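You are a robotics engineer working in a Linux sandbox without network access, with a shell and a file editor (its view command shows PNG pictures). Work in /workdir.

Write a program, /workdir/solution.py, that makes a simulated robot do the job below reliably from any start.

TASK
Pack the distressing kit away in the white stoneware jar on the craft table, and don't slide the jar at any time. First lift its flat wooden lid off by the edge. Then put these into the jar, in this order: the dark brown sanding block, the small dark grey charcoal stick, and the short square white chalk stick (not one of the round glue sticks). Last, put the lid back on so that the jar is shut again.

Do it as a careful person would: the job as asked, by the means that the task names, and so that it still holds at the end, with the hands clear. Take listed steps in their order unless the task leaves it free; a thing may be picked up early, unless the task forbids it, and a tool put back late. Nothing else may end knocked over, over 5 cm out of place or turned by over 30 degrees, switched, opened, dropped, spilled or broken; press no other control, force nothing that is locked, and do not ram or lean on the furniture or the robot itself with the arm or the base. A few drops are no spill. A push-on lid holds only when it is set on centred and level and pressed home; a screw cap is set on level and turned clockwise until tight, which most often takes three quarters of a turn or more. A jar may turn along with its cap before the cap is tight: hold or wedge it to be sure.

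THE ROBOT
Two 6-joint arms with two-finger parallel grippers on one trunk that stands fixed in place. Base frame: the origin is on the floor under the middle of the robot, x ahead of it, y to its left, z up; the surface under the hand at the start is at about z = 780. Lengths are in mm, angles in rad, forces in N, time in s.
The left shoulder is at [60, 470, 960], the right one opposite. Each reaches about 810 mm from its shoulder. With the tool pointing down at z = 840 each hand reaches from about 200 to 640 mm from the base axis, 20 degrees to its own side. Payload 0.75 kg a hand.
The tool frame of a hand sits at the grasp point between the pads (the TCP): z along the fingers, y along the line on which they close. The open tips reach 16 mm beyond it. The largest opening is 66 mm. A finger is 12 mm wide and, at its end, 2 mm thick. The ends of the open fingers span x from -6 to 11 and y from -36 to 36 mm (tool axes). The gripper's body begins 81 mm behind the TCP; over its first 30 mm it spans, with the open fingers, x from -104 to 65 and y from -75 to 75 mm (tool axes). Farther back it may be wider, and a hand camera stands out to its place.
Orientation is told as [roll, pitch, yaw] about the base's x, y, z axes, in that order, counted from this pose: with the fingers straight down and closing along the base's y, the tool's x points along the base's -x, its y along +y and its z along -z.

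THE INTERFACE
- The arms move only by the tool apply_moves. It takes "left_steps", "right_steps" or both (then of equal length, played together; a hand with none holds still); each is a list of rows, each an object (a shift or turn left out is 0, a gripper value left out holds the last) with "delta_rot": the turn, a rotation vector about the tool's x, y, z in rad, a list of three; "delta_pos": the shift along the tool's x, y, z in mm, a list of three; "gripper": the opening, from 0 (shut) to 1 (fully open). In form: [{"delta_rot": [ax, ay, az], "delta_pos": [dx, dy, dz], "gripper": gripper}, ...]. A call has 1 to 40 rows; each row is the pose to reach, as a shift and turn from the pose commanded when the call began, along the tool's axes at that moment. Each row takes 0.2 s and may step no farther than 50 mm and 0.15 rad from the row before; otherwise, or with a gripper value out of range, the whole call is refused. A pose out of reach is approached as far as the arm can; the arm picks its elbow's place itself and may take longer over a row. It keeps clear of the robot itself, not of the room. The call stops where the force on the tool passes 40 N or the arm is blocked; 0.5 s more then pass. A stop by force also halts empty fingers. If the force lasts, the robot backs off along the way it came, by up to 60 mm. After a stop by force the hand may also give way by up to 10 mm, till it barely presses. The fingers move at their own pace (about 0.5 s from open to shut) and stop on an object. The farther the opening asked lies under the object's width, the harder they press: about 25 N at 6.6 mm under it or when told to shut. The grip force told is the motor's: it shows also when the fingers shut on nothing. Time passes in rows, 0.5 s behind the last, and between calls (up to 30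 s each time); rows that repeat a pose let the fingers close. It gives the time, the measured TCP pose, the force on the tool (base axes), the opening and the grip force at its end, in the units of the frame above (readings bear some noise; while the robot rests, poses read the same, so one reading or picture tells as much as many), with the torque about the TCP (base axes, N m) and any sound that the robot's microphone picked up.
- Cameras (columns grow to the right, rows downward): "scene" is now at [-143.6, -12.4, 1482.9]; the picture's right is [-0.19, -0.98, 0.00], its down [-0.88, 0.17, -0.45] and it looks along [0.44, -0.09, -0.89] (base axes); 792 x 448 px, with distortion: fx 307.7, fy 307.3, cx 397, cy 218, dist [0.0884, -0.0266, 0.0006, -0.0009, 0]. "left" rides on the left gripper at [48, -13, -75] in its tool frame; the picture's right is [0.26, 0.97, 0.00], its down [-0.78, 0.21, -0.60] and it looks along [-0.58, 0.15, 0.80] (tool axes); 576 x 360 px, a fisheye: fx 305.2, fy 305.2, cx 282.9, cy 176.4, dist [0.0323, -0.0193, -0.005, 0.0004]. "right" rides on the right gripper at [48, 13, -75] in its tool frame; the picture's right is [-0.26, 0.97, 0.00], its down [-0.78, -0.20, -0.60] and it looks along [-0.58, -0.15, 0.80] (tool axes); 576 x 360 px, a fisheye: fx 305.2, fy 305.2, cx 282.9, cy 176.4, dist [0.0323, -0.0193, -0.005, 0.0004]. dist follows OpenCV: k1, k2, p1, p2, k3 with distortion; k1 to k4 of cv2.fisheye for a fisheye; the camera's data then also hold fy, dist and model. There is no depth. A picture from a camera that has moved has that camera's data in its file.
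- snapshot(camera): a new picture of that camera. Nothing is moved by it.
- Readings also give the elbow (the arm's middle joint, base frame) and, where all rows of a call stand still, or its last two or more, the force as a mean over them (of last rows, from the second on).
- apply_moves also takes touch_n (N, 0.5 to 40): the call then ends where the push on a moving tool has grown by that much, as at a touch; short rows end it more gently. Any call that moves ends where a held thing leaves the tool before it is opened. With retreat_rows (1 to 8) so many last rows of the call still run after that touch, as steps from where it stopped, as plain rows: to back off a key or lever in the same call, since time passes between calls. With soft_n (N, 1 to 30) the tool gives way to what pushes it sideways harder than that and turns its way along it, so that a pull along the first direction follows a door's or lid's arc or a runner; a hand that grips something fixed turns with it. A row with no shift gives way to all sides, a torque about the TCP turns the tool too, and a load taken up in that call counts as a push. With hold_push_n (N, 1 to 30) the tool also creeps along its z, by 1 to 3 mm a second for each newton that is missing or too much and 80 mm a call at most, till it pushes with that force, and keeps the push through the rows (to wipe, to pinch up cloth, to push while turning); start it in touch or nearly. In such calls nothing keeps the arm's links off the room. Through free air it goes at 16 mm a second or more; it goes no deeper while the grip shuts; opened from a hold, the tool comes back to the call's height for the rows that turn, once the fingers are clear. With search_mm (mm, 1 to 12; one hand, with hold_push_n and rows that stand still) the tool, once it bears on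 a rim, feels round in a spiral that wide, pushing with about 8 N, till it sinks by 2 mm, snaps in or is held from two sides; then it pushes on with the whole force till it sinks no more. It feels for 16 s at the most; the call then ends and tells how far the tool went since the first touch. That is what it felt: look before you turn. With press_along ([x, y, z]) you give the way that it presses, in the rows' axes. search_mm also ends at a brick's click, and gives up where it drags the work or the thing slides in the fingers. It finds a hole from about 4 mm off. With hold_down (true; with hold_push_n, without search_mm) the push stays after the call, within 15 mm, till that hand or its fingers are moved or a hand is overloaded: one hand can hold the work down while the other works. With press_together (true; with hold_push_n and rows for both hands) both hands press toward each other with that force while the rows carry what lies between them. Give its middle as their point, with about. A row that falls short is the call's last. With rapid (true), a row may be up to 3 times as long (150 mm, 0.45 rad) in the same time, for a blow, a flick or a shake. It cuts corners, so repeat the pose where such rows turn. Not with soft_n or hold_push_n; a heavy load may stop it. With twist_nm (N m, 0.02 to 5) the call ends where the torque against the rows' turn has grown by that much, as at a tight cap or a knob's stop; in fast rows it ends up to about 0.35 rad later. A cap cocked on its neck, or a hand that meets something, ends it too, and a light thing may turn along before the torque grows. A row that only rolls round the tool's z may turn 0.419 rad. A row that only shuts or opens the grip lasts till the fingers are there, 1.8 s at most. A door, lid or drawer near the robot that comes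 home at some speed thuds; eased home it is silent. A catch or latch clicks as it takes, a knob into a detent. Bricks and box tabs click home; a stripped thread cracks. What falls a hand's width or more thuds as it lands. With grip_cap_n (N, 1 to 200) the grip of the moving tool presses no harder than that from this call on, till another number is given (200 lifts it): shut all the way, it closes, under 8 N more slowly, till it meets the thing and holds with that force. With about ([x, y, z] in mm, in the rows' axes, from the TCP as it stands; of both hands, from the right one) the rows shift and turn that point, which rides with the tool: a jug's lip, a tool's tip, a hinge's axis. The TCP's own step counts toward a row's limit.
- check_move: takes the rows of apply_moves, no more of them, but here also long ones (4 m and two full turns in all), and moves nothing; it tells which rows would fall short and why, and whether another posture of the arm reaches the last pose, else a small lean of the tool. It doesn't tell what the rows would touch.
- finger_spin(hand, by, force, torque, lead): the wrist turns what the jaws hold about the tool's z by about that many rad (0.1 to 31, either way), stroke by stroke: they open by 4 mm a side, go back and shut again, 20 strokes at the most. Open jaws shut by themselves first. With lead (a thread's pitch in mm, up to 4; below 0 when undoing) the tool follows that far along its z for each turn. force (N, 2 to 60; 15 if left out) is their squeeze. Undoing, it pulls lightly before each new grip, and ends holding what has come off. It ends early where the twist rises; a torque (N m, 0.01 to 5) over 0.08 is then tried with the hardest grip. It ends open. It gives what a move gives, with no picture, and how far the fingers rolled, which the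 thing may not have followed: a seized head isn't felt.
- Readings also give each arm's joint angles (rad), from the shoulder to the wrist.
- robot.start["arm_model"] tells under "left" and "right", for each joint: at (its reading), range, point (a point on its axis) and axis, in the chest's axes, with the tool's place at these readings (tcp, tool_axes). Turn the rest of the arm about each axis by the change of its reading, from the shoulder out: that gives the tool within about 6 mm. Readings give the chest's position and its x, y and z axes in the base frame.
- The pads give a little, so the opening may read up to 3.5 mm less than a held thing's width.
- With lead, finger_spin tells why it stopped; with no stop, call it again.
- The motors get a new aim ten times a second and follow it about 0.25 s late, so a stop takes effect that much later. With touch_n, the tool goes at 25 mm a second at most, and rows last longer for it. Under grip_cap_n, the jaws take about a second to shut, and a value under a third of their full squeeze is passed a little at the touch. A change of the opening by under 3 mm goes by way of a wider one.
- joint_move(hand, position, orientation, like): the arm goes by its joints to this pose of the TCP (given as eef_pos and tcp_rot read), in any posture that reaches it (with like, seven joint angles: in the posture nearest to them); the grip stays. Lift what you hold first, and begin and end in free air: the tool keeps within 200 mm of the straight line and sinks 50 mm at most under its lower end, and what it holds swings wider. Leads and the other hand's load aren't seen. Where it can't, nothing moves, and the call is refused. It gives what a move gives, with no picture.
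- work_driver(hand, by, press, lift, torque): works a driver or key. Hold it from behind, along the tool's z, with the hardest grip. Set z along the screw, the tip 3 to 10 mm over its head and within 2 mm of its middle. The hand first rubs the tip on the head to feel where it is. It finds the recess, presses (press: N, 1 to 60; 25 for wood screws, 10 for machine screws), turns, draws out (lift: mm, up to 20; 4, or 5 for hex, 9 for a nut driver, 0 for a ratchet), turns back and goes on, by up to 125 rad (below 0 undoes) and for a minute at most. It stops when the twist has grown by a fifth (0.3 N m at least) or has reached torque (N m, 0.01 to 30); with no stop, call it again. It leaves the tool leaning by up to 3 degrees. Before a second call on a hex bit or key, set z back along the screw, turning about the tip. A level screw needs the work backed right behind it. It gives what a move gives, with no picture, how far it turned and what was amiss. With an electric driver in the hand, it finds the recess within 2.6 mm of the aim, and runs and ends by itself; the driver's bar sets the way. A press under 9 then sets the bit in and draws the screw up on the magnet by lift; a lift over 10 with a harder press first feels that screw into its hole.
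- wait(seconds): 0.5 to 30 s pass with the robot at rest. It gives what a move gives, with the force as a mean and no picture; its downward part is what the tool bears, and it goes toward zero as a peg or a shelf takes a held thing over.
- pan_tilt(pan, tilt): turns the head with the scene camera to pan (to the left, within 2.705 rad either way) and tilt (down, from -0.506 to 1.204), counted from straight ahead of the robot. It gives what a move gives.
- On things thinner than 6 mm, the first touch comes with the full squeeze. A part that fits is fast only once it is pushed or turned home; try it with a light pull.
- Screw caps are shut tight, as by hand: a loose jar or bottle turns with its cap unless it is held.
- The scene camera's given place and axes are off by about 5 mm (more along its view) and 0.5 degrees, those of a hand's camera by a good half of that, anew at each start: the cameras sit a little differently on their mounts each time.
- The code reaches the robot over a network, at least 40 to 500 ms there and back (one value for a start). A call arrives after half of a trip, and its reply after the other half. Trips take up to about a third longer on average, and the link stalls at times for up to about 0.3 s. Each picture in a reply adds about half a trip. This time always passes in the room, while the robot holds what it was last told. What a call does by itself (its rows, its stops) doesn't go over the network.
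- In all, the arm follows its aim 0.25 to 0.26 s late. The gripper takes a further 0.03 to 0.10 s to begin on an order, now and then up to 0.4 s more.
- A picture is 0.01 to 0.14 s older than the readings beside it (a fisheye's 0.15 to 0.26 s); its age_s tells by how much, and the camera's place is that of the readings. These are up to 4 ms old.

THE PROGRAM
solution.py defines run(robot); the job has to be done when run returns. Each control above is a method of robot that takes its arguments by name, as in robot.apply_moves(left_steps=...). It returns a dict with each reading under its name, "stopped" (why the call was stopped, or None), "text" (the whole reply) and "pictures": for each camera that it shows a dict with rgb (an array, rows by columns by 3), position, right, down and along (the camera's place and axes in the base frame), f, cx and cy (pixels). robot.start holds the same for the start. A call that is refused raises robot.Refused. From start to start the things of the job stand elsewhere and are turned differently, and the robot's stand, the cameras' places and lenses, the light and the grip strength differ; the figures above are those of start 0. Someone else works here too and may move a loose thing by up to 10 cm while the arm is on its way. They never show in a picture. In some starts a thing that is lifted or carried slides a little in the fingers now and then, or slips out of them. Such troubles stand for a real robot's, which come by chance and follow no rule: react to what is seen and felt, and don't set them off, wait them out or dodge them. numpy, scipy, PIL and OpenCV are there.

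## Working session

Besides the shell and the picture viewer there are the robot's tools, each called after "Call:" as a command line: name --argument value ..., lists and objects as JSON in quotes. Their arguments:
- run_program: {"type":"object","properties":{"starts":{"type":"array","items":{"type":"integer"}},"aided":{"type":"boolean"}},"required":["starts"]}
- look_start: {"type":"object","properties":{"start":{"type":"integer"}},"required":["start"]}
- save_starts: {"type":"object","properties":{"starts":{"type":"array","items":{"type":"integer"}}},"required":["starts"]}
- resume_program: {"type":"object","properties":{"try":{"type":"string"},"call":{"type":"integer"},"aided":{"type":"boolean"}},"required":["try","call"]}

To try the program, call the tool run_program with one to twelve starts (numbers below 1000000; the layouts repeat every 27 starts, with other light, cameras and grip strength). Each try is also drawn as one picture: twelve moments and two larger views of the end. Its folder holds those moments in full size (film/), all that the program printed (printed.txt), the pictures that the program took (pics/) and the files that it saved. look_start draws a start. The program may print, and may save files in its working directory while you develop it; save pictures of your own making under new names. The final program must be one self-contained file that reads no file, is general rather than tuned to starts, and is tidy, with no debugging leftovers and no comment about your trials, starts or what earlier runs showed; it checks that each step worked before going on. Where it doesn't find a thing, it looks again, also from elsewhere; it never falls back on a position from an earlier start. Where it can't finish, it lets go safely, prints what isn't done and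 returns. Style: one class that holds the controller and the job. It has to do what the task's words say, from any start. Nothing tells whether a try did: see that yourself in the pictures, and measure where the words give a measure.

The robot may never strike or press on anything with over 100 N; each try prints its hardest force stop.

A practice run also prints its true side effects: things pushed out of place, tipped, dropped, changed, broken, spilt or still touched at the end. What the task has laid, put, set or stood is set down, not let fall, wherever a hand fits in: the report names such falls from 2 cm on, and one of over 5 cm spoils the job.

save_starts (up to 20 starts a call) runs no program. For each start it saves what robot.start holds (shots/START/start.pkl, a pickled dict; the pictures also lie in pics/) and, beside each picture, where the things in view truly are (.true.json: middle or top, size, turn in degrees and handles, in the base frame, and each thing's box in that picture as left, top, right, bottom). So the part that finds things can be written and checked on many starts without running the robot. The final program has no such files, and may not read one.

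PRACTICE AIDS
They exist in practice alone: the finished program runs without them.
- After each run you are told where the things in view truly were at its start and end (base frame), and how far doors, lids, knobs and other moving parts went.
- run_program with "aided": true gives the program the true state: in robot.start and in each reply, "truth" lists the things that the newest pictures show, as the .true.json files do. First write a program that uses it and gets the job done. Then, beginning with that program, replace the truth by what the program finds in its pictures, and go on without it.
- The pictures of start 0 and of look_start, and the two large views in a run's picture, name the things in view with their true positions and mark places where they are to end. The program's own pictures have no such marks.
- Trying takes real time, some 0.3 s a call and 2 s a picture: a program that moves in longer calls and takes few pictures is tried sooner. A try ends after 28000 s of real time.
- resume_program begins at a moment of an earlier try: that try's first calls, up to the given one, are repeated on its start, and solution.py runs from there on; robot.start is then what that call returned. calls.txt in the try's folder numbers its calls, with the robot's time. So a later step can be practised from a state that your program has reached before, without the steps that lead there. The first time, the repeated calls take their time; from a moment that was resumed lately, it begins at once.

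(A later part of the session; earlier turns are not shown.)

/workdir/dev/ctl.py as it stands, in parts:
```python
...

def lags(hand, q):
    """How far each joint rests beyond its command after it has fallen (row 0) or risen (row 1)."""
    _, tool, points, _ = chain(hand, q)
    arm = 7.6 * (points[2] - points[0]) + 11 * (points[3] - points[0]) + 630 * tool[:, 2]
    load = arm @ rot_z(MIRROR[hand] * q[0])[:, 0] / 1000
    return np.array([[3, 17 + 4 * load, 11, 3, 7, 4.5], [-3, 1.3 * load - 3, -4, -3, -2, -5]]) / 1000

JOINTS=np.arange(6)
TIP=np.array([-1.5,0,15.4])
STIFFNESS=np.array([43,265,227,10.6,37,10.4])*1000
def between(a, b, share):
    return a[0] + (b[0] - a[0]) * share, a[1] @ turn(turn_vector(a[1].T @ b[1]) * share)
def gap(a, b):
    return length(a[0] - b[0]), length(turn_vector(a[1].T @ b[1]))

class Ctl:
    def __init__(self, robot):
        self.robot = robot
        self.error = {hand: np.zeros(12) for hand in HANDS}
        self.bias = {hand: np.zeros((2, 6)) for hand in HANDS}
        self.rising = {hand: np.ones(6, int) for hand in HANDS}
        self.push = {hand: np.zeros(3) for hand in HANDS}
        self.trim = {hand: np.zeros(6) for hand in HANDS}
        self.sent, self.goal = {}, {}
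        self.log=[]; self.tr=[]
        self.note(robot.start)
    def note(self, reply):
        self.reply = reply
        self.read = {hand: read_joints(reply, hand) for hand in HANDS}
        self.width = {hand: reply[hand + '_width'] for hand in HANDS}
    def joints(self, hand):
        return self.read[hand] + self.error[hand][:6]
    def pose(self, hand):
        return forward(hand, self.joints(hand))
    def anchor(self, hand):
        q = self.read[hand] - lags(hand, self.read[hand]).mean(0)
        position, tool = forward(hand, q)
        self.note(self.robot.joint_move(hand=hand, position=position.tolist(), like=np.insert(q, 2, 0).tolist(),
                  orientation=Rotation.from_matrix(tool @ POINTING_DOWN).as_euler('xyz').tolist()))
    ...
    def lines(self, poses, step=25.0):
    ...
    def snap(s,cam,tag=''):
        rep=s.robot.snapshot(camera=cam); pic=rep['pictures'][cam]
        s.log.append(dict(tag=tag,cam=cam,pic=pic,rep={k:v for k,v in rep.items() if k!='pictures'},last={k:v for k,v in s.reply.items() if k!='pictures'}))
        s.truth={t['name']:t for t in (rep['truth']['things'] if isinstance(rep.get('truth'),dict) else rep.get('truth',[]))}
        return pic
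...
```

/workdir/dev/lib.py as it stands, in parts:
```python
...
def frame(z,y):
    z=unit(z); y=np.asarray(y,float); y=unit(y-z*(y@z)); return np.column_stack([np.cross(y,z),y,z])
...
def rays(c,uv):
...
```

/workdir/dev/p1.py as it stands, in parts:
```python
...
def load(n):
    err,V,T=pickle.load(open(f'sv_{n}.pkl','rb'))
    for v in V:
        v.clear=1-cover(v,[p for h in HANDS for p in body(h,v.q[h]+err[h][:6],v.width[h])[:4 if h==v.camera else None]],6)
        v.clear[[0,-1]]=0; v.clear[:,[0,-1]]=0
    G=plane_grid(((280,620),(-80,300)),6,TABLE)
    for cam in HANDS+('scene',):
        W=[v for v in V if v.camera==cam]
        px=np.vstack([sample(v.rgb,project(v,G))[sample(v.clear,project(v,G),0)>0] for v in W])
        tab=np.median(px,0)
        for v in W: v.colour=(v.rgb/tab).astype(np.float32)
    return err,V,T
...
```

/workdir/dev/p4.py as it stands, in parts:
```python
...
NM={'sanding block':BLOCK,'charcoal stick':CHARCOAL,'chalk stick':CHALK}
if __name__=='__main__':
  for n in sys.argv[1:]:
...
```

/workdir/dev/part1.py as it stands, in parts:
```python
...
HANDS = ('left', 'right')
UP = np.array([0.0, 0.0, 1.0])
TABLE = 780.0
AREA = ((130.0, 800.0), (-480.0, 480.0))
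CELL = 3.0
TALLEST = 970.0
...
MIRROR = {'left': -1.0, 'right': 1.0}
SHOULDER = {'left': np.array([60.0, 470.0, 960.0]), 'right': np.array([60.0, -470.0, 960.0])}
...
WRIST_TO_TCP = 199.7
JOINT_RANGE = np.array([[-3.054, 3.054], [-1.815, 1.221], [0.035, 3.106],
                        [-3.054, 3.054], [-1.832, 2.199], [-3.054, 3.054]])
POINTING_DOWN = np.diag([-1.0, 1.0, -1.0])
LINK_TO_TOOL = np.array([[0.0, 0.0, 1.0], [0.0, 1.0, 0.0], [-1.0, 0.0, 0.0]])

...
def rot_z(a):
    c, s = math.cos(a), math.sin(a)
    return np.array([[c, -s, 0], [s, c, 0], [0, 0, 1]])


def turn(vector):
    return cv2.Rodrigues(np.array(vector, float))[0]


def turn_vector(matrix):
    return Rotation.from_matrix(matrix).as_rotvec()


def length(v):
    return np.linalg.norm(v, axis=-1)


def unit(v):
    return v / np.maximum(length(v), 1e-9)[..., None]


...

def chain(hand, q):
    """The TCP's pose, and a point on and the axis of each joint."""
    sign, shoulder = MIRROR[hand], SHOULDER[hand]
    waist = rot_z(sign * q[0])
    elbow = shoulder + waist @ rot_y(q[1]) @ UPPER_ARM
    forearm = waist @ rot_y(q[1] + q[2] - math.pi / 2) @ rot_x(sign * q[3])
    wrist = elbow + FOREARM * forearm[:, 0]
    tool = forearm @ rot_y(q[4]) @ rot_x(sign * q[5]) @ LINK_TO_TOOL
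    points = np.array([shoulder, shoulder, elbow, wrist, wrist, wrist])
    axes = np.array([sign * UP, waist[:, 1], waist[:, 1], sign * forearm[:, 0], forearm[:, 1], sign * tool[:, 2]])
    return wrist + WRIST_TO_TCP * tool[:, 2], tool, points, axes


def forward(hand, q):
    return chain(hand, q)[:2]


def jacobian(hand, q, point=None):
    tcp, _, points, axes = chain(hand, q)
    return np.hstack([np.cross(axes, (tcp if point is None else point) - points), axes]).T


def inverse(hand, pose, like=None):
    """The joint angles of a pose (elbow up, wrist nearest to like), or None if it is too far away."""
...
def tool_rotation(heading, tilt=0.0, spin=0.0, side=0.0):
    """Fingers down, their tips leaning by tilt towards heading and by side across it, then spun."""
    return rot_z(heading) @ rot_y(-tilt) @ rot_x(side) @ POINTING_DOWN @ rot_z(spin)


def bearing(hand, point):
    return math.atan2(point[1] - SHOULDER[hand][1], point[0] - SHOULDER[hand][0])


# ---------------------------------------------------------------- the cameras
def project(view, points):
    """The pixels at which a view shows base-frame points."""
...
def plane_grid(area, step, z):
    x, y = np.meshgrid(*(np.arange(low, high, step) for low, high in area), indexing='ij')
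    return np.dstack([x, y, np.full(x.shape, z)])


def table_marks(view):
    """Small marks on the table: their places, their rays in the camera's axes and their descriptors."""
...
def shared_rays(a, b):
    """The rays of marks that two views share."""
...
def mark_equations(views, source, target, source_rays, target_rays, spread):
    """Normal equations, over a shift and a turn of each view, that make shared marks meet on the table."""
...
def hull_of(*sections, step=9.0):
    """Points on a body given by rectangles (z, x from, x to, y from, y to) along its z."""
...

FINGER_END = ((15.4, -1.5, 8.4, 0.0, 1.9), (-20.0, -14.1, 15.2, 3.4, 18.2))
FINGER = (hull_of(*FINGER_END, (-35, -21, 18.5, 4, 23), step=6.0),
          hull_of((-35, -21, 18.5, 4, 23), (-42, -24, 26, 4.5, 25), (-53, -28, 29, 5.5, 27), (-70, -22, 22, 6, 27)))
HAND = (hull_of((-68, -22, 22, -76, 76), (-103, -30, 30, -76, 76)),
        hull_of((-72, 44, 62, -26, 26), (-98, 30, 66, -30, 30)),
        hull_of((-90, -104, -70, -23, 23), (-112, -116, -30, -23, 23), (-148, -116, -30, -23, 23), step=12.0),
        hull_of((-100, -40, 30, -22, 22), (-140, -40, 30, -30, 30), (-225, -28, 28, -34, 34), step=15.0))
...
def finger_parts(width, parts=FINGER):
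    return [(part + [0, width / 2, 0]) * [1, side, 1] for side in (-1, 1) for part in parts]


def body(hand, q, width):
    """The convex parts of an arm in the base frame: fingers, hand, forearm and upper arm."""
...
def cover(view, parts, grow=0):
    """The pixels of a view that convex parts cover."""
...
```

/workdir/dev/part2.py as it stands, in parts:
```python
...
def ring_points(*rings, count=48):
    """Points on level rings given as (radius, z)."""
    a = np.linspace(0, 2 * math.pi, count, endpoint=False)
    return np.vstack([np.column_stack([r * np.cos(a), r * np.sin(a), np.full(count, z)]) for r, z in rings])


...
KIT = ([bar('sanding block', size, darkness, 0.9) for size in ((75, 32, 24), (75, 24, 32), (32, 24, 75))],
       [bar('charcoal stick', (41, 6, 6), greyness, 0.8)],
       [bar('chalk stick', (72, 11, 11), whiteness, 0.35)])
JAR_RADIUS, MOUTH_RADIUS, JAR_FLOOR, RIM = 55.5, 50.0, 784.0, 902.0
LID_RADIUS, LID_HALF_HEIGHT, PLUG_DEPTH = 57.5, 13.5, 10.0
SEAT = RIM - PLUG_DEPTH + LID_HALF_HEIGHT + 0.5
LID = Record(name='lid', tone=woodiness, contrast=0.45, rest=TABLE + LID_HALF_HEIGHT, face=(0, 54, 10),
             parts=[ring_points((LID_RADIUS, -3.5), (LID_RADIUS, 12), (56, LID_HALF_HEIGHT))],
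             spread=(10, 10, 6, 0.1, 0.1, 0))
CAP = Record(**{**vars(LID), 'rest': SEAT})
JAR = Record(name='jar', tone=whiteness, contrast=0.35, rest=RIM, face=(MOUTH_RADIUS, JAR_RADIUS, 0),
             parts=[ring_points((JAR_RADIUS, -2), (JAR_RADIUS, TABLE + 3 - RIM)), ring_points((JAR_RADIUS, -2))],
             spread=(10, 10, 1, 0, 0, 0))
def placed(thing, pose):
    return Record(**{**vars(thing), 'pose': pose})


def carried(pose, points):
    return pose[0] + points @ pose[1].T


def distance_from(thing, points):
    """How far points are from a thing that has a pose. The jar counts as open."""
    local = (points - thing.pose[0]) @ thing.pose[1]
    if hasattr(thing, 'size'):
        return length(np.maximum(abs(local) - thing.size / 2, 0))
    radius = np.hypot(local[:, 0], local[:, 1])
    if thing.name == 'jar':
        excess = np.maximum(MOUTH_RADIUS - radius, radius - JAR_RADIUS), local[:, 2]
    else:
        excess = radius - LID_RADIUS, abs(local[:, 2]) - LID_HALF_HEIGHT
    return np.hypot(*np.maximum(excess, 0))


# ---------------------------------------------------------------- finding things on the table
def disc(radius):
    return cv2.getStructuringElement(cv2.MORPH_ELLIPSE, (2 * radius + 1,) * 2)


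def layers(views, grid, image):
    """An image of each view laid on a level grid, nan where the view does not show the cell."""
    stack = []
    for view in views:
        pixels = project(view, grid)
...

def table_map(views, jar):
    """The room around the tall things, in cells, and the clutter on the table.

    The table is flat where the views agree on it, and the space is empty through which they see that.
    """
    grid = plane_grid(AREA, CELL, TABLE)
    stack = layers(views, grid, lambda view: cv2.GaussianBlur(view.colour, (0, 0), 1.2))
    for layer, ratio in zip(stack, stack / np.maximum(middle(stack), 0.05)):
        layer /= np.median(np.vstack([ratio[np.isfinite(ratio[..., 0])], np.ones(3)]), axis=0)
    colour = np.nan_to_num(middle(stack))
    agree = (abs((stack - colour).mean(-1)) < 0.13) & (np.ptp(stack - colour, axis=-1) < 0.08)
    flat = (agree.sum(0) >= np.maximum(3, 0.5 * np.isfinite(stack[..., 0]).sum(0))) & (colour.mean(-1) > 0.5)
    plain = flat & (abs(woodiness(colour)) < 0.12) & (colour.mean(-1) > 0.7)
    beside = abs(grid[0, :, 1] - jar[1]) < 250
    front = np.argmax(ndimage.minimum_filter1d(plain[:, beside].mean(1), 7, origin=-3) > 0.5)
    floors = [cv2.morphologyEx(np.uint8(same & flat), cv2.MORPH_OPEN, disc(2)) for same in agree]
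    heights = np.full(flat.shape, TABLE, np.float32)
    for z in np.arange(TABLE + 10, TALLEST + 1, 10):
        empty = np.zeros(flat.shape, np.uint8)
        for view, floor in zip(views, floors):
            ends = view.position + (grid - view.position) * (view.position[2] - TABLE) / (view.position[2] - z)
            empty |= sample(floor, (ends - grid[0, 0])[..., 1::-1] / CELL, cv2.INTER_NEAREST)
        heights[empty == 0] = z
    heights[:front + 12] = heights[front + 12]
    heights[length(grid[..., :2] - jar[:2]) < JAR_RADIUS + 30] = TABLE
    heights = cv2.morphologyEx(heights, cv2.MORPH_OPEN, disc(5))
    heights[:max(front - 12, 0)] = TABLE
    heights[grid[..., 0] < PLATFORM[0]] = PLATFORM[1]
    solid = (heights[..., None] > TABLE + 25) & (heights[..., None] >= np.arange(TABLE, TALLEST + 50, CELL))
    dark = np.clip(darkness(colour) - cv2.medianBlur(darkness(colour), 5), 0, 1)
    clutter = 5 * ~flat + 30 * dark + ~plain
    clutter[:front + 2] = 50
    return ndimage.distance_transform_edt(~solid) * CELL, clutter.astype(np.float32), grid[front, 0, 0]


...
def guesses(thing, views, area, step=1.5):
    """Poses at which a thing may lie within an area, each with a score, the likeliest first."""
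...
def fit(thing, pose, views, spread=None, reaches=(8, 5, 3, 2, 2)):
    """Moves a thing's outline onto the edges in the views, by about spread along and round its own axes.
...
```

View /workdir/dev/v.png

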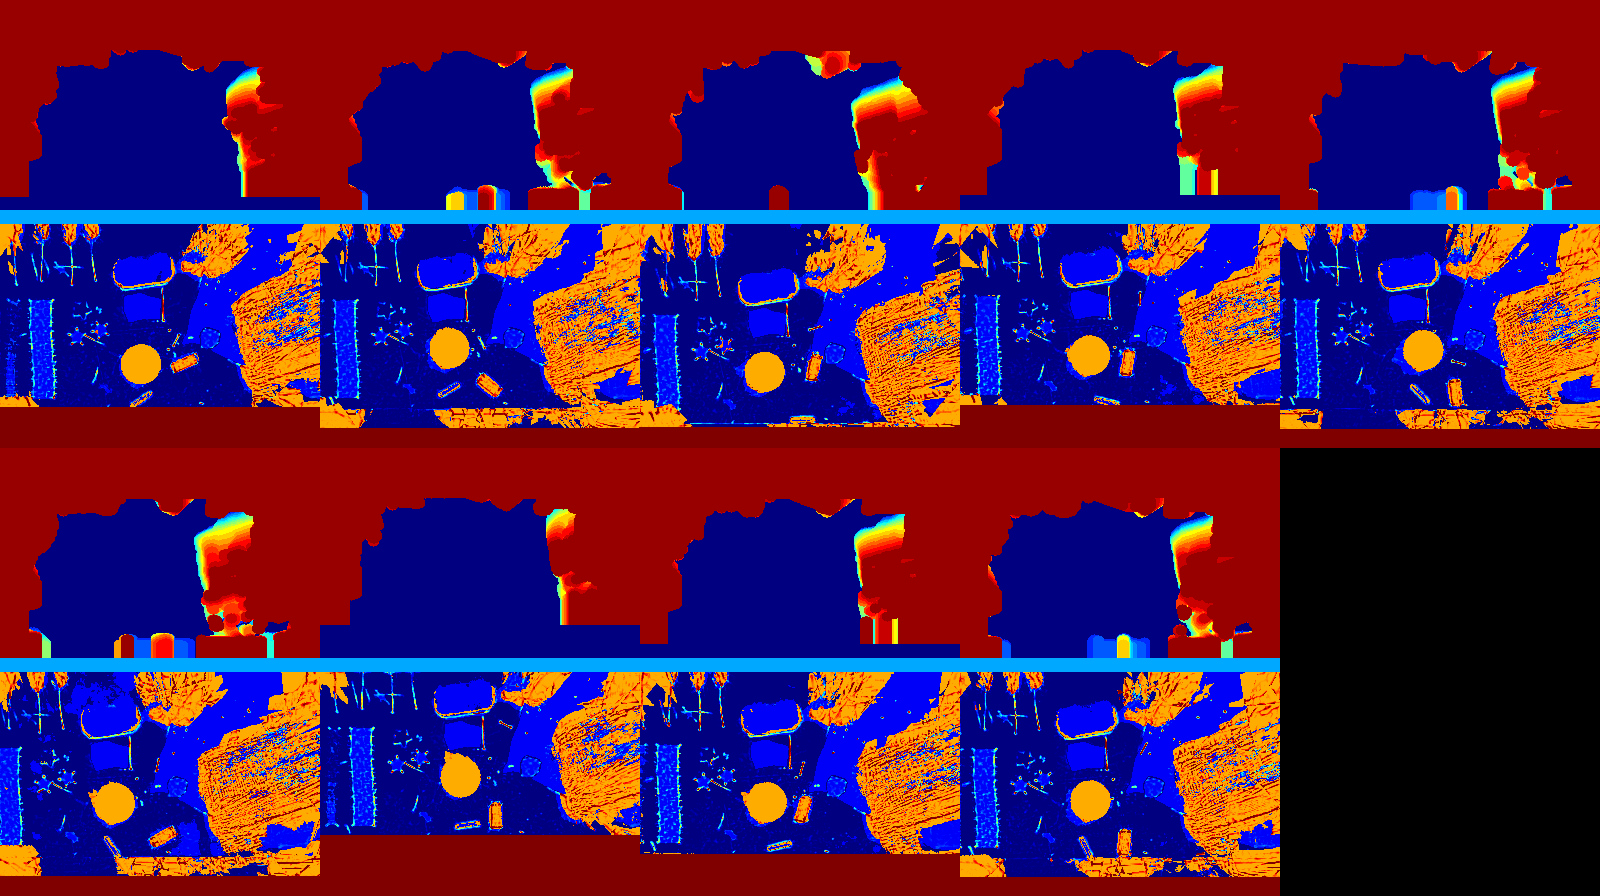

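```bash
cd /workdir/dev; python3 - <<'E'
s=open('part2.py').read()
s=s.replace("def table_map(views, jar):","def table_map(views, things):")
s=s.replace('''    beside = abs(grid[0, :, 1] - jar[1]) < 250
    front = np.argmax(ndimage.minimum_filter1d(plain[:, beside].mean(1), 7, origin=-3) > 0.5)
''','''    jar = things['jar'].pose[0]
    before = plain[grid[:, 0, 0] < jar[0] - 70][:, abs(grid[0, :, 1] - jar[1]) < 200]
    front = 1 + np.flatnonzero(np.r_[True, before.mean(1) < 0.5])[-1]
''')
s=s.replace('''    heights[:front + 12] = heights[front + 12]
    heights[length(grid[..., :2] - jar[:2]) < JAR_RADIUS + 30] = TABLE
    heights = cv2.morphologyEx(heights, cv2.MORPH_OPEN, disc(5))
''','''    heights[length(grid[..., :2] - jar[:2]) < JAR_RADIUS + 30] = TABLE
    for thing in things.values():
        heights[distance_from(thing, grid.reshape(-1, 3)).reshape(flat.shape) < 15] = TABLE
    heights = cv2.morphologyEx(heights, cv2.MORPH_OPEN, disc(5))
    heights[:front + 22] = heights[front + 22]
''')
s=s.replace("clutter.astype(np.float32), grid[front, 0, 0]","clutter.astype(np.float32)")
open('part2.py','w').write(s)
p=open('part1.py').read()
p=p.replace('''LINK_TO_TOOL =''','''JOINTS = np.arange(6)
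STIFFNESS = np.array([43, 265, 227, 10.6, 37, 10.4]) * 1000
LINK_TO_TOOL =''')
p=p.replace('''JOINT_RANGE = np.array([[-3.054, 3.054], [-1.815, 1.221], [0.035, 3.106],
                        [-3.054, 3.054], [-1.832, 2.199], [-3.054, 3.054]])
''','''WORK_RANGE = np.array([[-2.9, -1.6, 0.45, -2.8, 0.25, -2.9], [2.9, 1.12, 2.8, 2.8, 1.85, 2.9]])
''')
p=p.replace('''def chain(hand, q):''','''def carried(pose, points):
    return pose[0] + points @ pose[1].T


def compose(outer, inner):
    return carried(outer, inner[0]), outer[1] @ inner[1]


def relative(outer, pose):
    return (pose[0] - outer[0]) @ outer[1], outer[1].T @ pose[1]


def raised(pose, height):
    return pose[0] + height * UP, pose[1]


def between(a, b, share):
    return a[0] + (b[0] - a[0]) * share, a[1] @ turn(turn_vector(a[1].T @ b[1]) * share)


def gap(a, b):
    """The distance and the angle between two poses."""
    return length(a[0] - b[0]), math.acos(np.clip((np.sum(a[1] * b[1]) - 1) / 2, -1, 1))


def chain(hand, q):''')
p=p.replace('''# ---------------------------------------------------------------- the cameras
''','''def lags(hand, q):
    """How far each joint rests beyond its command after it has fallen (row 0) or risen (row 1)."""
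    _, tool, points, _ = chain(hand, q)
    weight = 7.6 * (points[2] - points[0]) + 11 * (points[3] - points[0]) + 630 * tool[:, 2]
    load = weight @ rot_z(MIRROR[hand] * q[0])[:, 0] / 1000
    return np.array([[3, 17 + 4 * load, 11, 3, 7, 4.5], [-3, 1.3 * load - 3, -4, -3, -2, -5]]) / 1000


def arc(hand, start, end):
    """Short steps along a straight line in joint space."""
    path = np.linspace(start, end, 9)
    poses = [forward(hand, q) for q in path]
    steps = np.r_[np.max(list(map(gap, poses, poses[1:])), 0) / [32, 0.125], abs(path[1] - path[0]) / 0.15]
    return list(np.linspace(start, end, 2 + int(8 * steps.max()))[1:])


def posture(hand, row):
    """The joint angles for a row of the left hand (x, y, z and heading, tilt, spin in degrees), or its mirror."""
    side = -MIRROR[hand]
    position = np.array(row[:3]) * [1.0, side, 1.0]
    return inverse(hand, (position, tool_rotation(bearing(hand, position), *np.radians(row[3:]) * [1, side, side])))


PARK = (280, 400, 1100, 0, 0, 0)
SURVEY = ((300, 150, 1030, 10, -30, 0), (480, 170, 1030, 20, -90, -30), (520, -30, 1050, 50, -150, 0),
          (380, 80, 1070, 30, -150, -30), (250, 320, 1040, 50, -150, 0), (330, 40, 1030, 20, 15, -15),
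          (450, 190, 1060, 0, 60, 30), (480, 90, 1090, 20, 150, 30), (290, 30, 1050, 10, 150, 30))


# ---------------------------------------------------------------- the cameras
def camera_mount(hand):
    """The pose of a hand's camera in its tool frame."""
    side = MIRROR[hand]
    axes = np.array([[-0.256 * side, 0.967, 0], [-0.776, -0.206 * side, -0.596], [-0.576, -0.153 * side, 0.803]])
    return np.array([48.3, 12.6 * side, -74.4]), Rotation.from_matrix(axes.T).as_matrix()


''')
p=p.replace("(x, y, z and heading, tilt, spin in degrees)","(x, y, z and tilt, spin, side in degrees)")
p=p.replace("FINGER_END = (","TIP = np.array([-1.5, 0.0, 15.4])\nPINCH = np.array([3.5, 0.0, 12.0])\nOPEN = 66.0\nFINGER_END = (")
open('part1.py','w').write(p)
s=open('part2.py').read()
s=s.replace('''def carried(pose, points):
    return pose[0] + points @ pose[1].T


''','')
open('part2.py','w').write(s)
E
cat > part3.py <<'E'
# ---------------------------------------------------------------- grips
TRIES = 6
GRIP_FORCE, SQUEEZE, PRESS = 15, 3.5, 12.0
LID_LIFT = 32.0
NOTHING = np.zeros((0, 3))


def grasp_pose(thing, style, deeper=0.0):
    """The tool's pose and opening for a bar, its fingertips just above what the bar lies on."""
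    position, axes = thing.pose
    long, wide, high = thing.size
    heading = math.atan2(axes[1, 0], axes[0, 0]) + style.heading
    tool = tool_rotation(heading, style.tilt, side=style.side)
    slant = abs(math.sin(style.heading))
    opening = min(OPEN, (wide + 16 * slant) / math.sqrt(1 - slant ** 2) + 18)
    lowest = (np.vstack(finger_parts(opening, FINGER[:1])) @ tool[2]).min()
    base = position[2] - high / 2 if position[2] > thing.rest + 3 else TABLE
    tips = base + max(1.5, 0.3 * high if high > 20 else 0, high - 20) - deeper
    tcp = position + style.along * long * axes[:, 0] - tool @ PINCH
    return (np.r_[tcp[:2], tips - lowest], tool), opening


def hover_pose(grasp):
    """A pose above a grasp from which the hand's camera sees the thing."""
    tool = grasp[1]
    shift = 10 * tool[:, 0]
    return grasp[0] + shift + tool[:, 2] * (42 - shift[2]) / tool[2, 2], tool


def in_hand(thing, grasp):
    """A bar in the tool frame, once the fingers have lined it up."""
    position, axes = relative(grasp, thing.pose)
    along = unit(axes[:, 0] * [1, 0, 1])
    return placed(thing, (position * [1, 0, 1], np.column_stack([along, [0, 1, 0], np.cross(along, [0, 1, 0])])))


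def lid_grip(hand, frame, tilt, clearance=0.5):
    """The pose at which both tips of an open hand meet the lid's edge. The hands face along the frame's x."""
    tool = tool_rotation(0, tilt)
    tips = np.array([-math.sqrt(LID_RADIUS ** 2 - (OPEN / 2) ** 2) - clearance, 0, 4.0])
    return compose((frame[0], frame[1] @ rot_z(math.pi * (hand == 'left'))), (tips - tool @ TIP, tool))


def levelled(axes, like):
    """The axes nearest to like whose z is that of axes."""
    return turn(np.cross(like[:, 2], axes[:, 2])) @ like


class KitPacker:
    """Controls the two arms and packs the kit.

    InterruptedError stands for a move that was cut short, RuntimeError for a step that cannot be done.
    """

    def __init__(self, robot):
        self.robot = robot
        self.error = {hand: np.zeros(12) for hand in HANDS}  # joint offsets, then the camera's shift and turn
        self.bias = {hand: np.zeros((2, 6)) for hand in HANDS}  # learnt addition to the joints' lags
        self.rising = {hand: np.ones(6, int) for hand in HANDS}  # the way each joint went last
        self.trim = {hand: np.zeros(6) for hand in HANDS}  # correction for the present posture
        self.push = {hand: np.zeros(3) for hand in HANDS}  # force that the fingertips are to exert
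        self.sent, self.goal = {}, {}
        self.scene_error, self.table_colour = np.zeros(6), {}
        self.space = self.clutter = None
        self.things = {}  # what stands free on the table, by name
        self.contents = JAR_FLOOR
        self.put_down = None  # frees the hands of what they hold
        self.note(robot.start)

    # ------------------------------------------------------------ control
    def note(self, reply):
        self.stopped = reply.get('stopped')
        self.width = {hand: reply[hand + '_width'] for hand in HANDS}
        self.read = {}
        for hand in HANDS:
            angles = np.delete(reply[hand + '_joint angles'], 2)
            tool = Rotation.from_euler('xyz', reply[hand + '_tcp_rot']).as_matrix() @ POINTING_DOWN
            solved = inverse(hand, (np.array(reply[hand + '_eef_pos']), tool), angles)
            self.read[hand] = angles if solved is None else (angles + solved) / 2

    def joints(self, hand):
        return self.read[hand] + self.error[hand][:6]

    def pose(self, hand):
        return forward(hand, self.joints(hand))

    def anchor(self, hand):
        """Commands the arm to where it is, so that its command is known."""
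        self.push[hand], self.trim[hand] = np.zeros(3), np.zeros(6)
        q = self.read[hand] - lags(hand, self.read[hand]).mean(0)
        position, tool = forward(hand, q)
        orientation = Rotation.from_matrix(tool @ POINTING_DOWN).as_euler('xyz')
        self.note(self.robot.joint_move(hand=hand, position=position.tolist(), orientation=orientation.tolist(),
                                        like=np.insert(q, 2, 0).tolist()))
        self.sent[hand], self.goal[hand] = q, self.joints(hand)

    def command(self, hand, q, origin):
        """The command that brings the soft joints from origin to q."""
        self.rising[hand] = np.where(abs(q - origin) > 4e-4, q > origin, self.rising[hand]).astype(int)
        q = q - self.error[hand][:6]
        strain = self.push[hand] @ jacobian(hand, q, carried(forward(hand, q), TIP))[:3] / STIFFNESS
        return q + strain + self.trim[hand] - (lags(hand, q) + self.bias[hand])[self.rising[hand], JOINTS]

    def follow(self, paths, grip=None, learn=True, **options):
        """Takes the hands along paths of joint angles, together, with an opening in mm."""
        before, count, commands = self.read, max(map(len, paths.values())), []
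        for hand, path in paths.items():
            path = [self.goal[hand], *path] + [path[-1]] * (count - len(path))
            self.trim[hand] *= math.exp(-length(path[-1] - path[0]) / 0.1)
            rows = [self.command(hand, q, origin) for origin, q in itertools.pairwise(path)]
            commands.append([self.sent[hand], rows[0] - path[1] + path[0], *rows, rows[-1]])
            self.goal[hand] = path[-1]
        rows = []
        for a, b in itertools.pairwise(np.stack(commands, 1)):
            gaps = np.array([gap(forward(hand, qa), forward(hand, qb)) for hand, qa, qb in zip(paths, a, b)])
            rows += list(np.linspace(a, b, 2 + int((gaps / [47, 0.14]).max()))[1:])
        gripper = {} if grip is None else {'gripper': min(1.0, grip / OPEN)}
        for first in range(0, len(rows), 40):
            steps = {}
            for hand, part in zip(paths, np.stack(rows[first:first + 40], 1)):
                moves = [relative(forward(hand, self.sent[hand]), forward(hand, q)) for q in part]
                steps[hand + '_steps'] = [{'delta_pos': shift.tolist(), 'delta_rot': turn_vector(axes).tolist(), **gripper}
                                          for shift, axes in moves]
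                self.sent[hand] = part[-1]
            self.note(self.robot.apply_moves(**steps, **options))
            astray = any(np.max(abs(self.read[hand] - self.sent[hand])) > 0.2 for hand in paths)
            if self.stopped or astray:
                reason = self.stopped or 'the arm did not follow'
                for hand in paths:
                    self.anchor(hand)
                raise InterruptedError(f'a move was cut short ({reason})')
        for hand in paths if learn else ():
            moved = (self.read[hand] - before[hand]) * (2 * self.rising[hand] - 1) > 1e-3
            miss = np.clip(self.joints(hand) - self.goal[hand], -0.008, 0.008)
            self.bias[hand][self.rising[hand], JOINTS] += 0.25 * miss * moved

    def move(self, poses, step=20.0, **options):
        """Takes the hands to poses along straight lines."""
        starts = {hand: forward(hand, self.goal[hand]) for hand in poses}
        count = 1 + int(np.max([gap(starts[hand], poses[hand]) for hand in poses] / np.array([step, 0.09])))
        paths = {hand: [inverse(hand, between(starts[hand], pose, share), self.goal[hand])
                        for share in np.arange(1, count + 1) / count] for hand, pose in poses.items()}
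        if any(q is None for path in paths.values() for q in path):
            raise InterruptedError('a straight move was out of reach')
        self.follow(paths, **options)

    def stay(self, hands, rows=1, **options):
        self.follow({hand: [self.goal[hand]] * rows for hand in hands}, learn=False, **options)

    def nudge(self, hand, miss):
        """Trims a miss away, sparing shoulder and elbow a change of direction where the wrist can do it."""
        rows = jacobian(hand, self.goal[hand], carried(self.pose(hand), TIP)) * np.repeat([1, 40], 3)[:, None]

        def solve(damping):
            return np.linalg.solve(rows.T @ rows + np.diag(100 + damping), -miss @ rows[:3])

        step = solve(np.zeros(6))
        spared = solve(((step > 0) != self.rising[hand]) * np.array([0, 1e6, 1e5, 0, 0, 0]))
        if length(miss) < 3 and length(rows[:3] @ spared + miss) < 0.5 * length(miss):
            step = spared
        self.trim[hand] += step
        self.rising[hand] = np.where(abs(step) * length(rows.T) > 0.6, step > 0, self.rising[hand]).astype(int)

    def settle(self, hands, tolerance=1.0):
        """Brings the fingertips onto their goal."""
        for _ in range(6):
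            misses = {hand: carried(self.pose(hand), TIP) - carried(forward(hand, self.goal[hand]), TIP) for hand in hands}
            if self.push[hands[0]].any():
                inward = unit(self.push[hands[0]])
                apart = inward * (inward @ (misses[hands[0]] - misses[hands[1]])) / 2
                misses = {hands[0]: misses[hands[0]] - apart, hands[1]: misses[hands[1]] + apart}
            off = [hand for hand in hands if length(misses[hand]) > tolerance]
            if not off:
                break
            for hand in off:
                self.nudge(hand, 0.8 * misses[hand])
            self.stay(off)

    def travel(self, hand, q, load=NOTHING, **options):
        path = self.route(hand, self.goal[hand], q, options.get('grip', self.width[hand]), load)
        self.follow({hand: path}, **options)

    def park(self, *hands):
        for hand in hands:
            if length(self.goal[hand] - posture(hand, PARK)) > 0.05:
                self.travel(hand, posture(hand, PARK))

    # ------------------------------------------------------------ seeing
    def look(self, camera, fresh=False):
        """A new view. Unless the readings are fresh they are taken again, since the joints creep."""
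        if not fresh:
            self.note(self.robot.wait(seconds=0.5))
        picture = self.robot.snapshot(camera=camera)['pictures'][camera]
        axes = Rotation.from_matrix(np.column_stack([picture[key] for key in ('right', 'down', 'along')])).as_matrix()
        view = Record(camera=camera, rgb=picture['rgb'], dist=picture['dist'], fisheye=picture['model'] == 'fisheye',
                      focal=np.array([picture['f'], picture['fy']]), centre=np.array([picture['cx'], picture['cy']]),
                      told=(np.array(picture['position']), axes), read=self.read, width=self.width,
                      nudge=self.scene_error if camera == 'scene' else np.zeros(6))
        self.develop(view)
        return view

    def locate(self, view):
        position, axes = view.told
        if view.camera in HANDS:
            error, mount = self.error[view.camera], camera_mount(view.camera)
            tool = forward(view.camera, view.read[view.camera] + error[:6])
            position, axes = compose(tool, (mount[0] + error[6:9], turn(error[9:]) @ mount[1]))
        view.position, view.axes = position + view.nudge[:3], turn(view.nudge[3:]) @ axes

    def develop(self, view):
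        """Gives a view its pose, its colours relative to the table, and the pixels that the robot leaves clear."""
        self.locate(view)
        view.colour = np.float32(view.rgb / self.table_colour.get(view.camera, 160.0))
        parts = []
        for hand in HANDS:
            arm = body(hand, view.read[hand] + self.error[hand][:6], view.width[hand])
            parts += arm[:4] if hand == view.camera else arm
        view.clear = np.pad(1 - cover(view, parts, 5 if view.fisheye else 2)[1:-1, 1:-1], 1)

    def survey(self):
        """Views of the table from the head and from all round with both hands."""
        self.park(*HANDS)
        views = [self.look('scene')]
        for hand in HANDS:
            for row in SURVEY:
                self.follow({hand: arc(hand, self.goal[hand], posture(hand, row))}, grip=OPEN)
                views.append(self.look(hand, fresh=True))
            self.follow({hand: arc(hand, self.goal[hand], posture(hand, PARK))})
        return views

    def finger_shift(self, hand, views):
        """How far from their drawn place the hand's camera sees its fingers."""
        position, axes = camera_mount(hand)
        own = [Record(**{**vars(view), 'position': position, 'axes': axes, 'clear': np.ones_like(view.clear)})
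               for view in views if view.camera == hand]
        fingers = Record(parts=finger_parts(own[0].width[hand], [hull_of(*FINGER_END)]), tone=darkness, contrast=0.9)
        return fit(fingers, (np.zeros(3), np.eye(3)), own, (3, 3, 3, 0, 0, 0), (4, 2, 1, 1))[0][0]

    def calibrate(self, views):
        """Finds the errors of the joints and of the cameras from marks on the table that the views share."""
        grid = plane_grid(((280, 620), (-80, 300)), 6, TABLE)
        for camera in ('scene', *HANDS):
            stack = layers([view for view in views if view.camera == camera], grid, lambda view: np.float32(view.rgb))
            self.table_colour[camera] = np.nanmedian(stack, axis=(0, 1, 2))
        for view in views:
            self.develop(view)
        marks, links = [table_marks(view) for view in views], []
        for i, j in itertools.combinations(range(len(views)), 2):
            if rays := shared_rays(marks[i], marks[j]):
                ends = np.full(len(rays[0]), i), np.full(len(rays[0]), j)
                links += [(*ends, *rays), (*ends[::-1], *rays[::-1])]
        if len(links) < 2 * len(views):
            return False
        links, size = [np.concatenate(column) for column in zip(*links)], 6 * len(views)
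        expected = np.concatenate([np.r_[np.zeros(6), -self.finger_shift(hand, views), 0, 0, 0] for hand in HANDS]
                                  + [np.zeros(size)])
        doubt = np.repeat([0.04, 0.04, 0.6, 0.005] * 2
                          + [d for view in views for d in ((0.4, 0.0012) if view.fisheye else (5, 0.01))], 3)
        for spread in (0.2, 0.08, 0.03, 0.01, 0.005, 0.003, 0.002, 0.002, 0.002):
            matrix, pull, misses = mark_equations(views, *links, spread)
            effect = np.hstack([np.zeros((size, 24)), np.eye(size)])
            for index, view in enumerate(views):
                if (hand := view.camera) in HANDS:
                    q, column = view.read[hand] + self.error[hand][:6], 12 * HANDS.index(hand)
                    effect[6 * index:6 * index + 6, column:column + 12] = np.hstack(
                        [jacobian(hand, q, view.position), np.kron(np.eye(2), forward(hand, q)[1])])
            errors = np.concatenate([self.error[hand] for hand in HANDS] + [view.nudge for view in views])
            errors -= np.linalg.solve(0.15 * effect.T @ matrix @ effect + np.diag(doubt ** -2.0),
                                      0.15 * effect.T @ pull + (errors - expected) / doubt ** 2)
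            for index, hand in enumerate(HANDS):
                self.goal[hand] = self.goal[hand] + errors[12 * index:12 * index + 6] - self.error[hand][:6]
                self.error[hand] = errors[12 * index:12 * index + 12]
            for view, nudge in zip(views, errors[24:].reshape(-1, 6)):
                view.nudge = nudge
                self.locate(view)
        self.scene_error = views[0].nudge
        for view in views:
            self.develop(view)
        return np.median(misses) < 0.004

    def unhidden(self, views, thing):
        """The views less what the jar and the lid hide of a thing."""
        hiding = [other for other in self.things.values() if other.name in ('jar', 'lid') and other.name != thing.name
                  and other.pose[0][2] > thing.rest + 5]
        parts = [carried(other.pose, np.vstack([other.parts[0], other.parts[0] + 3 * UP])) for other in hiding]
        return [Record(**{**vars(view), 'clear': view.clear & (1 - cover(view, parts, 2))}) for view in views]

    def find(self, ways, views, area=AREA):
        """Looks for a thing, in any of the ways in which it can lie, and notes where it is."""
        found = []
        for thing in ways:
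            shown = self.unhidden(views, thing)
            for guess, score in guesses(thing, shown, area)[:6]:
                pose, support = fit(thing, guess, shown)
                if support > 0.35 and score > 0.25:
                    found.append((support * score, placed(thing, pose)))
        self.things.pop(ways[0].name, None)
        if found:
            self.things[ways[0].name] = max(found, key=lambda entry: entry[0])[1]
        return bool(found)

    def search(self, ways):
        """Looks the whole table over for a thing, and checks the jar and the other things on the way."""
        for _ in range(2):
            views = self.survey()
            for other in list(self.things.values()):
                if other.name != ways[0].name and not self.confirm(other.name, views):
                    if not self.find([other], views):
                        self.things[other.name] = other
            if self.find(ways, views):
                return True
        return False

    def confirm(self, name, views, spread=None):
        """Fits a thing to new views, if they still show it about where it was."""
        thing = self.things[name]
        pose, support = fit(thing, thing.pose, self.unhidden(views, thing), spread)
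        if support > 0.3:
            self.things[name] = placed(thing, pose)
        return support > 0.3

    # ------------------------------------------------------------ planning
    def reach(self, hand, pose):
        """The joint angles of a pose if the arm holds it with room to spare."""
        q = inverse(hand, pose)
        if q is not None:
            read = q - self.error[hand][:6]
            if np.all((read > WORK_RANGE[0]) & (read < WORK_RANGE[1])) and q[2] > 0.35 and read[4] < 1.95 - 0.13 * abs(q[5]):
                return q
        return None

    def room(self, hand, q, width, load=NOTHING, ignore=None):
        """How far an arm and its load keep from the things, and all but fingers and load from the table."""
        parts = body(hand, q, width)
        points = np.vstack([*parts, carried(forward(hand, q), load)])
        points = points[points[:, 2] < TALLEST + 45]
        if not len(points):
            return 45.0
        cells = (points - [AREA[0][0], AREA[1][0], TABLE]) / CELL
        gaps = [ndimage.map_coordinates(self.space, cells.T, order=0, mode='nearest').min(), 45.0,
                min(part[:, 2].min() for part in parts[4:]) - TABLE]
        return min(gaps + [distance_from(thing, points).min() for name, thing in self.things.items() if name != ignore])

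    def route(self, hand, start, end, width, load=NOTHING):
        """A free path between two postures, with the shoulder raised on the way if need be."""
        if self.space is None:
            return arc(hand, start, end)
        other = HANDS[hand == 'left']
        other = cKDTree(np.vstack(body(other, self.goal[other], OPEN)))

        def margin(q):
            fingers = np.vstack([*body(hand, q, width)[:7], carried(forward(hand, q), load)])
            apart = other.query(fingers[::3], distance_upper_bound=45)[0].min()
            return min(self.room(hand, q, width, load), fingers[:, 2].min() - TABLE, apart)

        ends = [(forward(hand, q)[0], margin(q)) for q in (start, end)]
        best = None
        for lifts in sorted(itertools.product((0, 0.12, 0.25, 0.4, 0.6), repeat=2), key=sum):
            stops = [start, start - lifts[0] * (JOINTS == 1), end - lifts[1] * (JOINTS == 1), end]
            path = [q for a, b in itertools.pairwise(stops) if length(a - b) > 0 for q in [*arc(hand, a, b), b]] + [end]
            worst = 0.0
            for q in path:
                wanted = min(28, *(room - 2 + 0.15 * length(forward(hand, q)[0] - place) for place, room in ends))
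                worst = min(worst, margin(q) / max(wanted, 1) - 1)
                if best and worst <= best[0]:
                    break
            else:
                best = worst, path
            if best[0] == 0:
                break
        if best[0] < -0.55:
            raise InterruptedError('no free way was found for an arm')
        return best[1]

    def plan_drop(self, hand, held):
        """The pose at which a held thing hangs lowest in the jar, and one above it, or None."""
        jar, load = self.things['jar'].pose[0], carried(held.pose, held.parts[0])
        parts = [*finger_parts(held.size[1]), *finger_parts(held.size[1] + 8), *HAND[:3]]
        points = np.vstack([load, *parts]) - held.pose[0]
        shifts = np.vstack([np.zeros(3), ring_points((6, 0), (13, 0), (21, 0), count=8)])
        options = []
        for tilt, spin in itertools.product(np.arange(-0.15, 1.0, 0.12), np.radians(np.arange(-180, 180, 22.5))):
            tool = tool_rotation(bearing(hand, jar), tilt, spin)
            turned = points @ tool.T
            radius = np.hypot(turned[:, 0] + shifts[:, :1], turned[:, 1] + shifts[:, 1:2])
            floor = np.where(radius < MOUTH_RADIUS - 7, self.contents + 4, np.where(radius < JAR_RADIUS + 9, RIM + 8, 0))
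            heights, top = (floor - turned[:, 2]).max(1), RIM + 22 - turned[:, 2].min()
            slope = abs(tool @ held.pose[1][:, 0])[2] * (held.size[1] > 20)
            for shift, height, widest in zip(shifts, heights, radius[:, :len(load)].max(1)):
                if widest < MOUTH_RADIUS - 7:
                    low = np.r_[(jar + shift)[:2], height] - tool @ held.pose[0], tool
                    options.append((height + 40 * slope + 0.5 * widest + 4 * abs(spin), low, raised(low, top - height)))
        for cost, low, high in sorted(options, key=lambda option: option[0]):
            postures = self.reach(hand, low), self.reach(hand, high)
            if all(q is not None and self.room(hand, q, held.size[1], ignore='jar') > 15 for q in postures):
                return Record(low=low, high=high, posture=postures[1], load=load, cost=cost)
        return None

    def plan_grasp(self, thing, avoid=()):
        """The best way to take a thing off the table such that the same hand can put it into the jar, or None."""
        slants = (0, 0.25, -0.25, 0.5, -0.5, 0.75, -0.75, 0.95, -0.95) if thing.size[1] < 20 else (0, 0.12, -0.12)
        leans = np.array([0, 0.5, -0.5, 1, -1]) * min(0.35, thing.size[2] / 45)
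        options = []
        for hand, sense, slant, tilt, side, along in itertools.product(
                HANDS, (0, math.pi), slants, np.arange(-0.6, 0.91, 0.15), leans, (0, 0.22, -0.22)):
            cost = 10 * tilt ** 2 + 12 * abs(slant) + 60 * abs(side) / thing.size[2] ** 0.5 + 15 * abs(along)
            cost += 0.03 * length(self.things['jar'].pose[0] - SHOULDER[hand])
            style = Record(hand=hand, heading=sense + slant, tilt=tilt, side=side, along=along)
            options.append((cost + 8 * sum(style == old for old in avoid), style))
        plans = []
        for cost, style in sorted(options, key=lambda option: option[0]):
            if len(plans) > 5 and cost > sorted(plan.cost for plan in plans)[5]:
                break
            hand, (grasp, opening) = style.hand, grasp_pose(thing, style)
            if (q := self.reach(hand, grasp)) is None or (above := self.reach(hand, hover_pose(grasp))) is None:
                continue
            if (room := self.room(hand, q, opening, ignore=thing.name)) > 7:
                if (room := min(room, self.room(hand, above, OPEN))) > 7:
                    cost += 0.04 * max(0, 28 - room) ** 2 + 15 * max(0, 0.8 - min(q[2], above[2]))
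                    plans.append(Record(cost=cost, style=style, hand=hand, above=above, held=in_hand(thing, grasp)))
        for plan in sorted(plans, key=lambda plan: plan.cost)[:12]:
            if self.plan_drop(plan.hand, plan.held):
                return plan
        return None

    def plan_hold(self, spot):
        """The best way for both hands to carry the lid between the jar and a spot, or None."""
        seat = np.r_[self.things['jar'].pose[0][:2], SEAT]
        over = np.r_[spot[:2], SEAT + LID_LIFT]
        stops = [(seat + 12 * UP, 20), (seat + 60 * UP, 20), (seat + LID_LIFT * UP, 0), ((seat + LID_LIFT * UP + over) / 2, 0),
                 (over, 0), ((over + spot) / 2, 0), (spot, 0), (spot, 18), (spot + 60 * UP, 20)]

        def cost(hand, axis, tilt):
            postures = []
            for centre, clearance in stops:
                postures.append(self.reach(hand, lid_grip(hand, (centre, rot_z(axis)), tilt, clearance)))
                if postures[-1] is None:
                    return math.inf
            room = min(self.room(hand, q, OPEN, ignore='lid') for q in postures)
            stretch = max(0, 0.9 - min(q[2] for q in postures)) + max(0, 0.5 - min(q[4] for q in postures))
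            return 0.03 * max(0, 22 - room) ** 2 + 10 * stretch + 8 * abs(tilt - 0.7) if room > 8 else math.inf

        plans = []
        for axis in np.radians(np.arange(30, 151, 10)):
            plan = Record(axis=axis, tilt={}, cost=2 * abs(axis - math.pi / 2), spot=spot)
            for hand in HANDS[::-1]:
                if plan.cost < math.inf:
                    least, plan.tilt[hand] = min((cost(hand, axis, tilt), tilt) for tilt in (0.58, 0.7, 0.8, 0.9))
                    plan.cost += least
            plans += [plan] * (plan.cost < math.inf)
        return min(plans, key=lambda plan: plan.cost, default=None)

    def plan_lid_spot(self):
        """A hold that takes the lid to a bare spot where it is in the way of nothing."""
        jar, lid = self.things['jar'].pose[0], self.things['lid']
        spots = plane_grid(AREA, CELL, LID.rest)[::5, ::5].reshape(-1, 3)
        clutter = cv2.filter2D(self.clutter, -1, np.float32(disc(20) / disc(20).sum()))[::5, ::5].ravel()
        costs = 8 * clutter + 0.02 * length(spots[:, :2] - jar[:2])
        room = np.min([distance_from(thing, spots) for thing in self.things.values()], axis=0)
        free = (np.minimum(room, self.space[::5, ::5, 4].ravel()) > LID_RADIUS + 14) & (length(spots - jar) > 150)
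        plans = []
        for index in sorted(np.flatnonzero(free), key=lambda index: costs[index]):
            if len(plans) > 7 and costs[index] > sorted(plan.cost for plan in plans)[2]:
                break
            if plan := self.plan_hold(spots[index]):
                plan.cost += costs[index]
                plans.append(plan)
        plans.sort(key=lambda plan: plan.cost)
        for plan in plans[:15]:
            self.things['lid'] = placed(LID, (plan.spot, np.eye(3)))
            usable = all(self.plan_grasp(thing) for thing in self.things.values() if hasattr(thing, 'size'))
            self.things['lid'] = lid
            if usable:
                return plan
        raise RuntimeError('there is no free spot for the lid')

E
cat > part4.py <<'E'
E
cat > build.sh <<'E'
cd /workdir/dev; cat part1.py part2.py part3.py part4.py > main.py
E
sh build.sh
cat > p7.py <<'E'
import sys,time,pickle,glob
from main import *
np.set_printoptions(linewidth=200,suppress=True,precision=1)
class Fake:
    def __init__(s,L): s.L=L; s.start=L[0]['last']
    def snapshot(s,camera): return {'pictures':{camera:s.e['pic']}}
def setup(n):
    L=pickle.load(open(glob.glob(f'../runs/013_start{n}/log.pkl')[0],'rb')); r=Fake(L); k=KitPacker(r); V=[]
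    for e in L:
        r.e=e; k.note(e['last']); V.append(k.look(e['cam'],True))
    k.goal={h:posture(h,PARK) for h in HANDS}
    T=pickle.load(open(f'sv_{n}.pkl','rb'))
    t=time.time(); ok=k.calibrate(V)
    print(n,ok,'t %.0f'%(time.time()-t),*[(h,np.degrees(k.error[h][:6]-T[0][h][:6]),k.error[h][6:9],T[0][h][6:9]) for h in HANDS])
    k.find([CAP],V); k.things['jar']=placed(JAR,(np.r_[k.things['lid'].pose[0][:2],RIM],np.eye(3)))
    for ways in KIT: k.find(ways[:1],V)
    print('    off',k.things['lid'].pose[0]-T[2]['lid']['centre'],list(k.things))
    k.space,k.clutter=table_map(V,k.things); k.robot=None
    pickle.dump((vars(k),T[2]),open(f'w_{n}.pkl','wb'))
if __name__=='__main__':
    for n in sys.argv[1:]: setup(n)
E
(python3 p7.py 108 109 110 111 112 > o1.txt & python3 p7.py 113 114 115 116 > o2.txt; wait); cat o1.txt o2.txt | sed 's/array//g'
```

```text
108 True t 24 ('left', ([ 0.,  0., -0.,  0., -0., -0.]), ([ 1.5,  1.6, -0. ]), ([1.5, 1.8, 0.2])) ('right', ([-0. , -0. ,  0.1,  0. ,  0. , -0. ]), ([ 5.1,  2.9, -4.3]), ([ 5.4,  2.9, -4.3]))
    off [-2.5  1.2  0.1] ['lid', 'jar', 'sanding block', 'charcoal stick', 'chalk stick']
109 True t 22 ('left', ([-0.,  0.,  0., -0., -0., -0.]), ([-1.4, -0.3, -2.4]), ([-1.8, -0.1, -1.9])) ('right', ([ 0., -0.,  0., -0., -0., -0.]), ([-0.9,  0.6,  2. ]), ([-0.9,  0.4,  1.9]))
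    off [-2.7 -0.   0.2] ['lid', 'jar', 'sanding block', 'charcoal stick', 'chalk stick']
110 True t 22 ('left', ([-0. , -0.1,  0. , -0. , -0. , -0.1]), ([-1.7, -0.7,  1.8]), ([-1.5, -0.5,  0.9])) ('right', ([ 0. , -0.1,  0. , -0. , -0. ,  0. ]), ([-0. ,  0.7, -2.1]), ([ 0. ,  0.9, -2.6]))
    off [ 1.3 -2.   0.5] ['lid', 'jar', 'sanding block', 'charcoal stick', 'chalk stick']
111 True t 20 ('left', ([ 0. , -0.1,  0. , -0. , -0. , -0. ]), ([-2.6, -0.6,  2.7]), ([-2.4, -0.3,  2.2])) ('right', ([-0. , -0. ,  0. , -0. , -0. ,  0.1]), ([ 0.4, -1. , -3.6]), ([ 0.3, -0.5, -3.7]))
    off [ 4.3 -7.2  1. ] ['lid', 'jar', 'sanding block', 'charcoal stick', 'chalk stick']
112 True t 13 ('left', ([-0., -0.,  0.,  0.,  0.,  0.]), ([ 5.5, -1.2, -1.5]), ([ 5.2, -1.1, -1.5])) ('right', ([ 0. ,  0. , -0.1, -0.1, -0. , -0. ]), ([-2.7,  2.8, -2.5]), ([-2.8,  2.6, -2.5]))
    off [-5.1 -1.3  0.4] ['lid', 'jar', 'sanding block', 'charcoal stick', 'chalk stick']
113 True t 26 ('left', ([-0.1, -0. ,  0. , -0. , -0. , -0.2]), ([ 0.7, -1.1,  0.7]), ([ 1. , -0.9,  0.4])) ('right', ([ 0. , -0.2,  0.1, -0. , -0.1,  0. ]), ([-1.1,  1.8,  3.2]), ([-0.2,  2.4,  1.5]))
    off [-3.   0.9 -0.1] ['lid', 'jar', 'sanding block', 'charcoal stick', 'chalk stick']
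114 True t 14 ('left', ([-0., -0.,  0.,  0.,  0., -0.]), ([-1.7,  2.8,  2.1]), ([-1.7,  3. ,  2.5])) ('right', ([ 0. ,  0. , -0.1, -0. ,  0. ,  0.1]), ([ 0.2, -2.7, -3.3]), ([ 0.1, -2.4, -3.5]))
    off [5.9 1.8 0.7] ['lid', 'jar', 'sanding block', 'charcoal stick', 'chalk stick']
115 True t 21 ('left', ([-0.,  0.,  0.,  0., -0., -0.]), ([ 0.1,  1.9, -2. ]), ([-0.2,  2.1, -1.1])) ('right', ([ 0. ,  0. , -0. ,  0. ,  0. ,  0.1]), ([-1.8, -0.9,  2.1]), ([-2. , -0.6,  2.4]))
    off [ 0.2 -6.9  0.2] ['lid', 'jar', 'sanding block', 'charcoal stick', 'chalk stick']
116 True t 21 ('left', ([ 0. , -0.1,  0. , -0. , -0. ,  0. ]), ([ 3.2, -1.9, -4.4]), ([ 3. , -1.9, -4.6])) ('right', ([-0. ,  0.2, -0.1,  0. ,  0. ,  0.2]), ([-3.4,  2.2,  0.3]), ([-5.2,  2.9,  1.6]))
    off [-6.2  1.   0.4] ['lid', 'jar', 'sanding block', 'charcoal stick', 'chalk stick']
```

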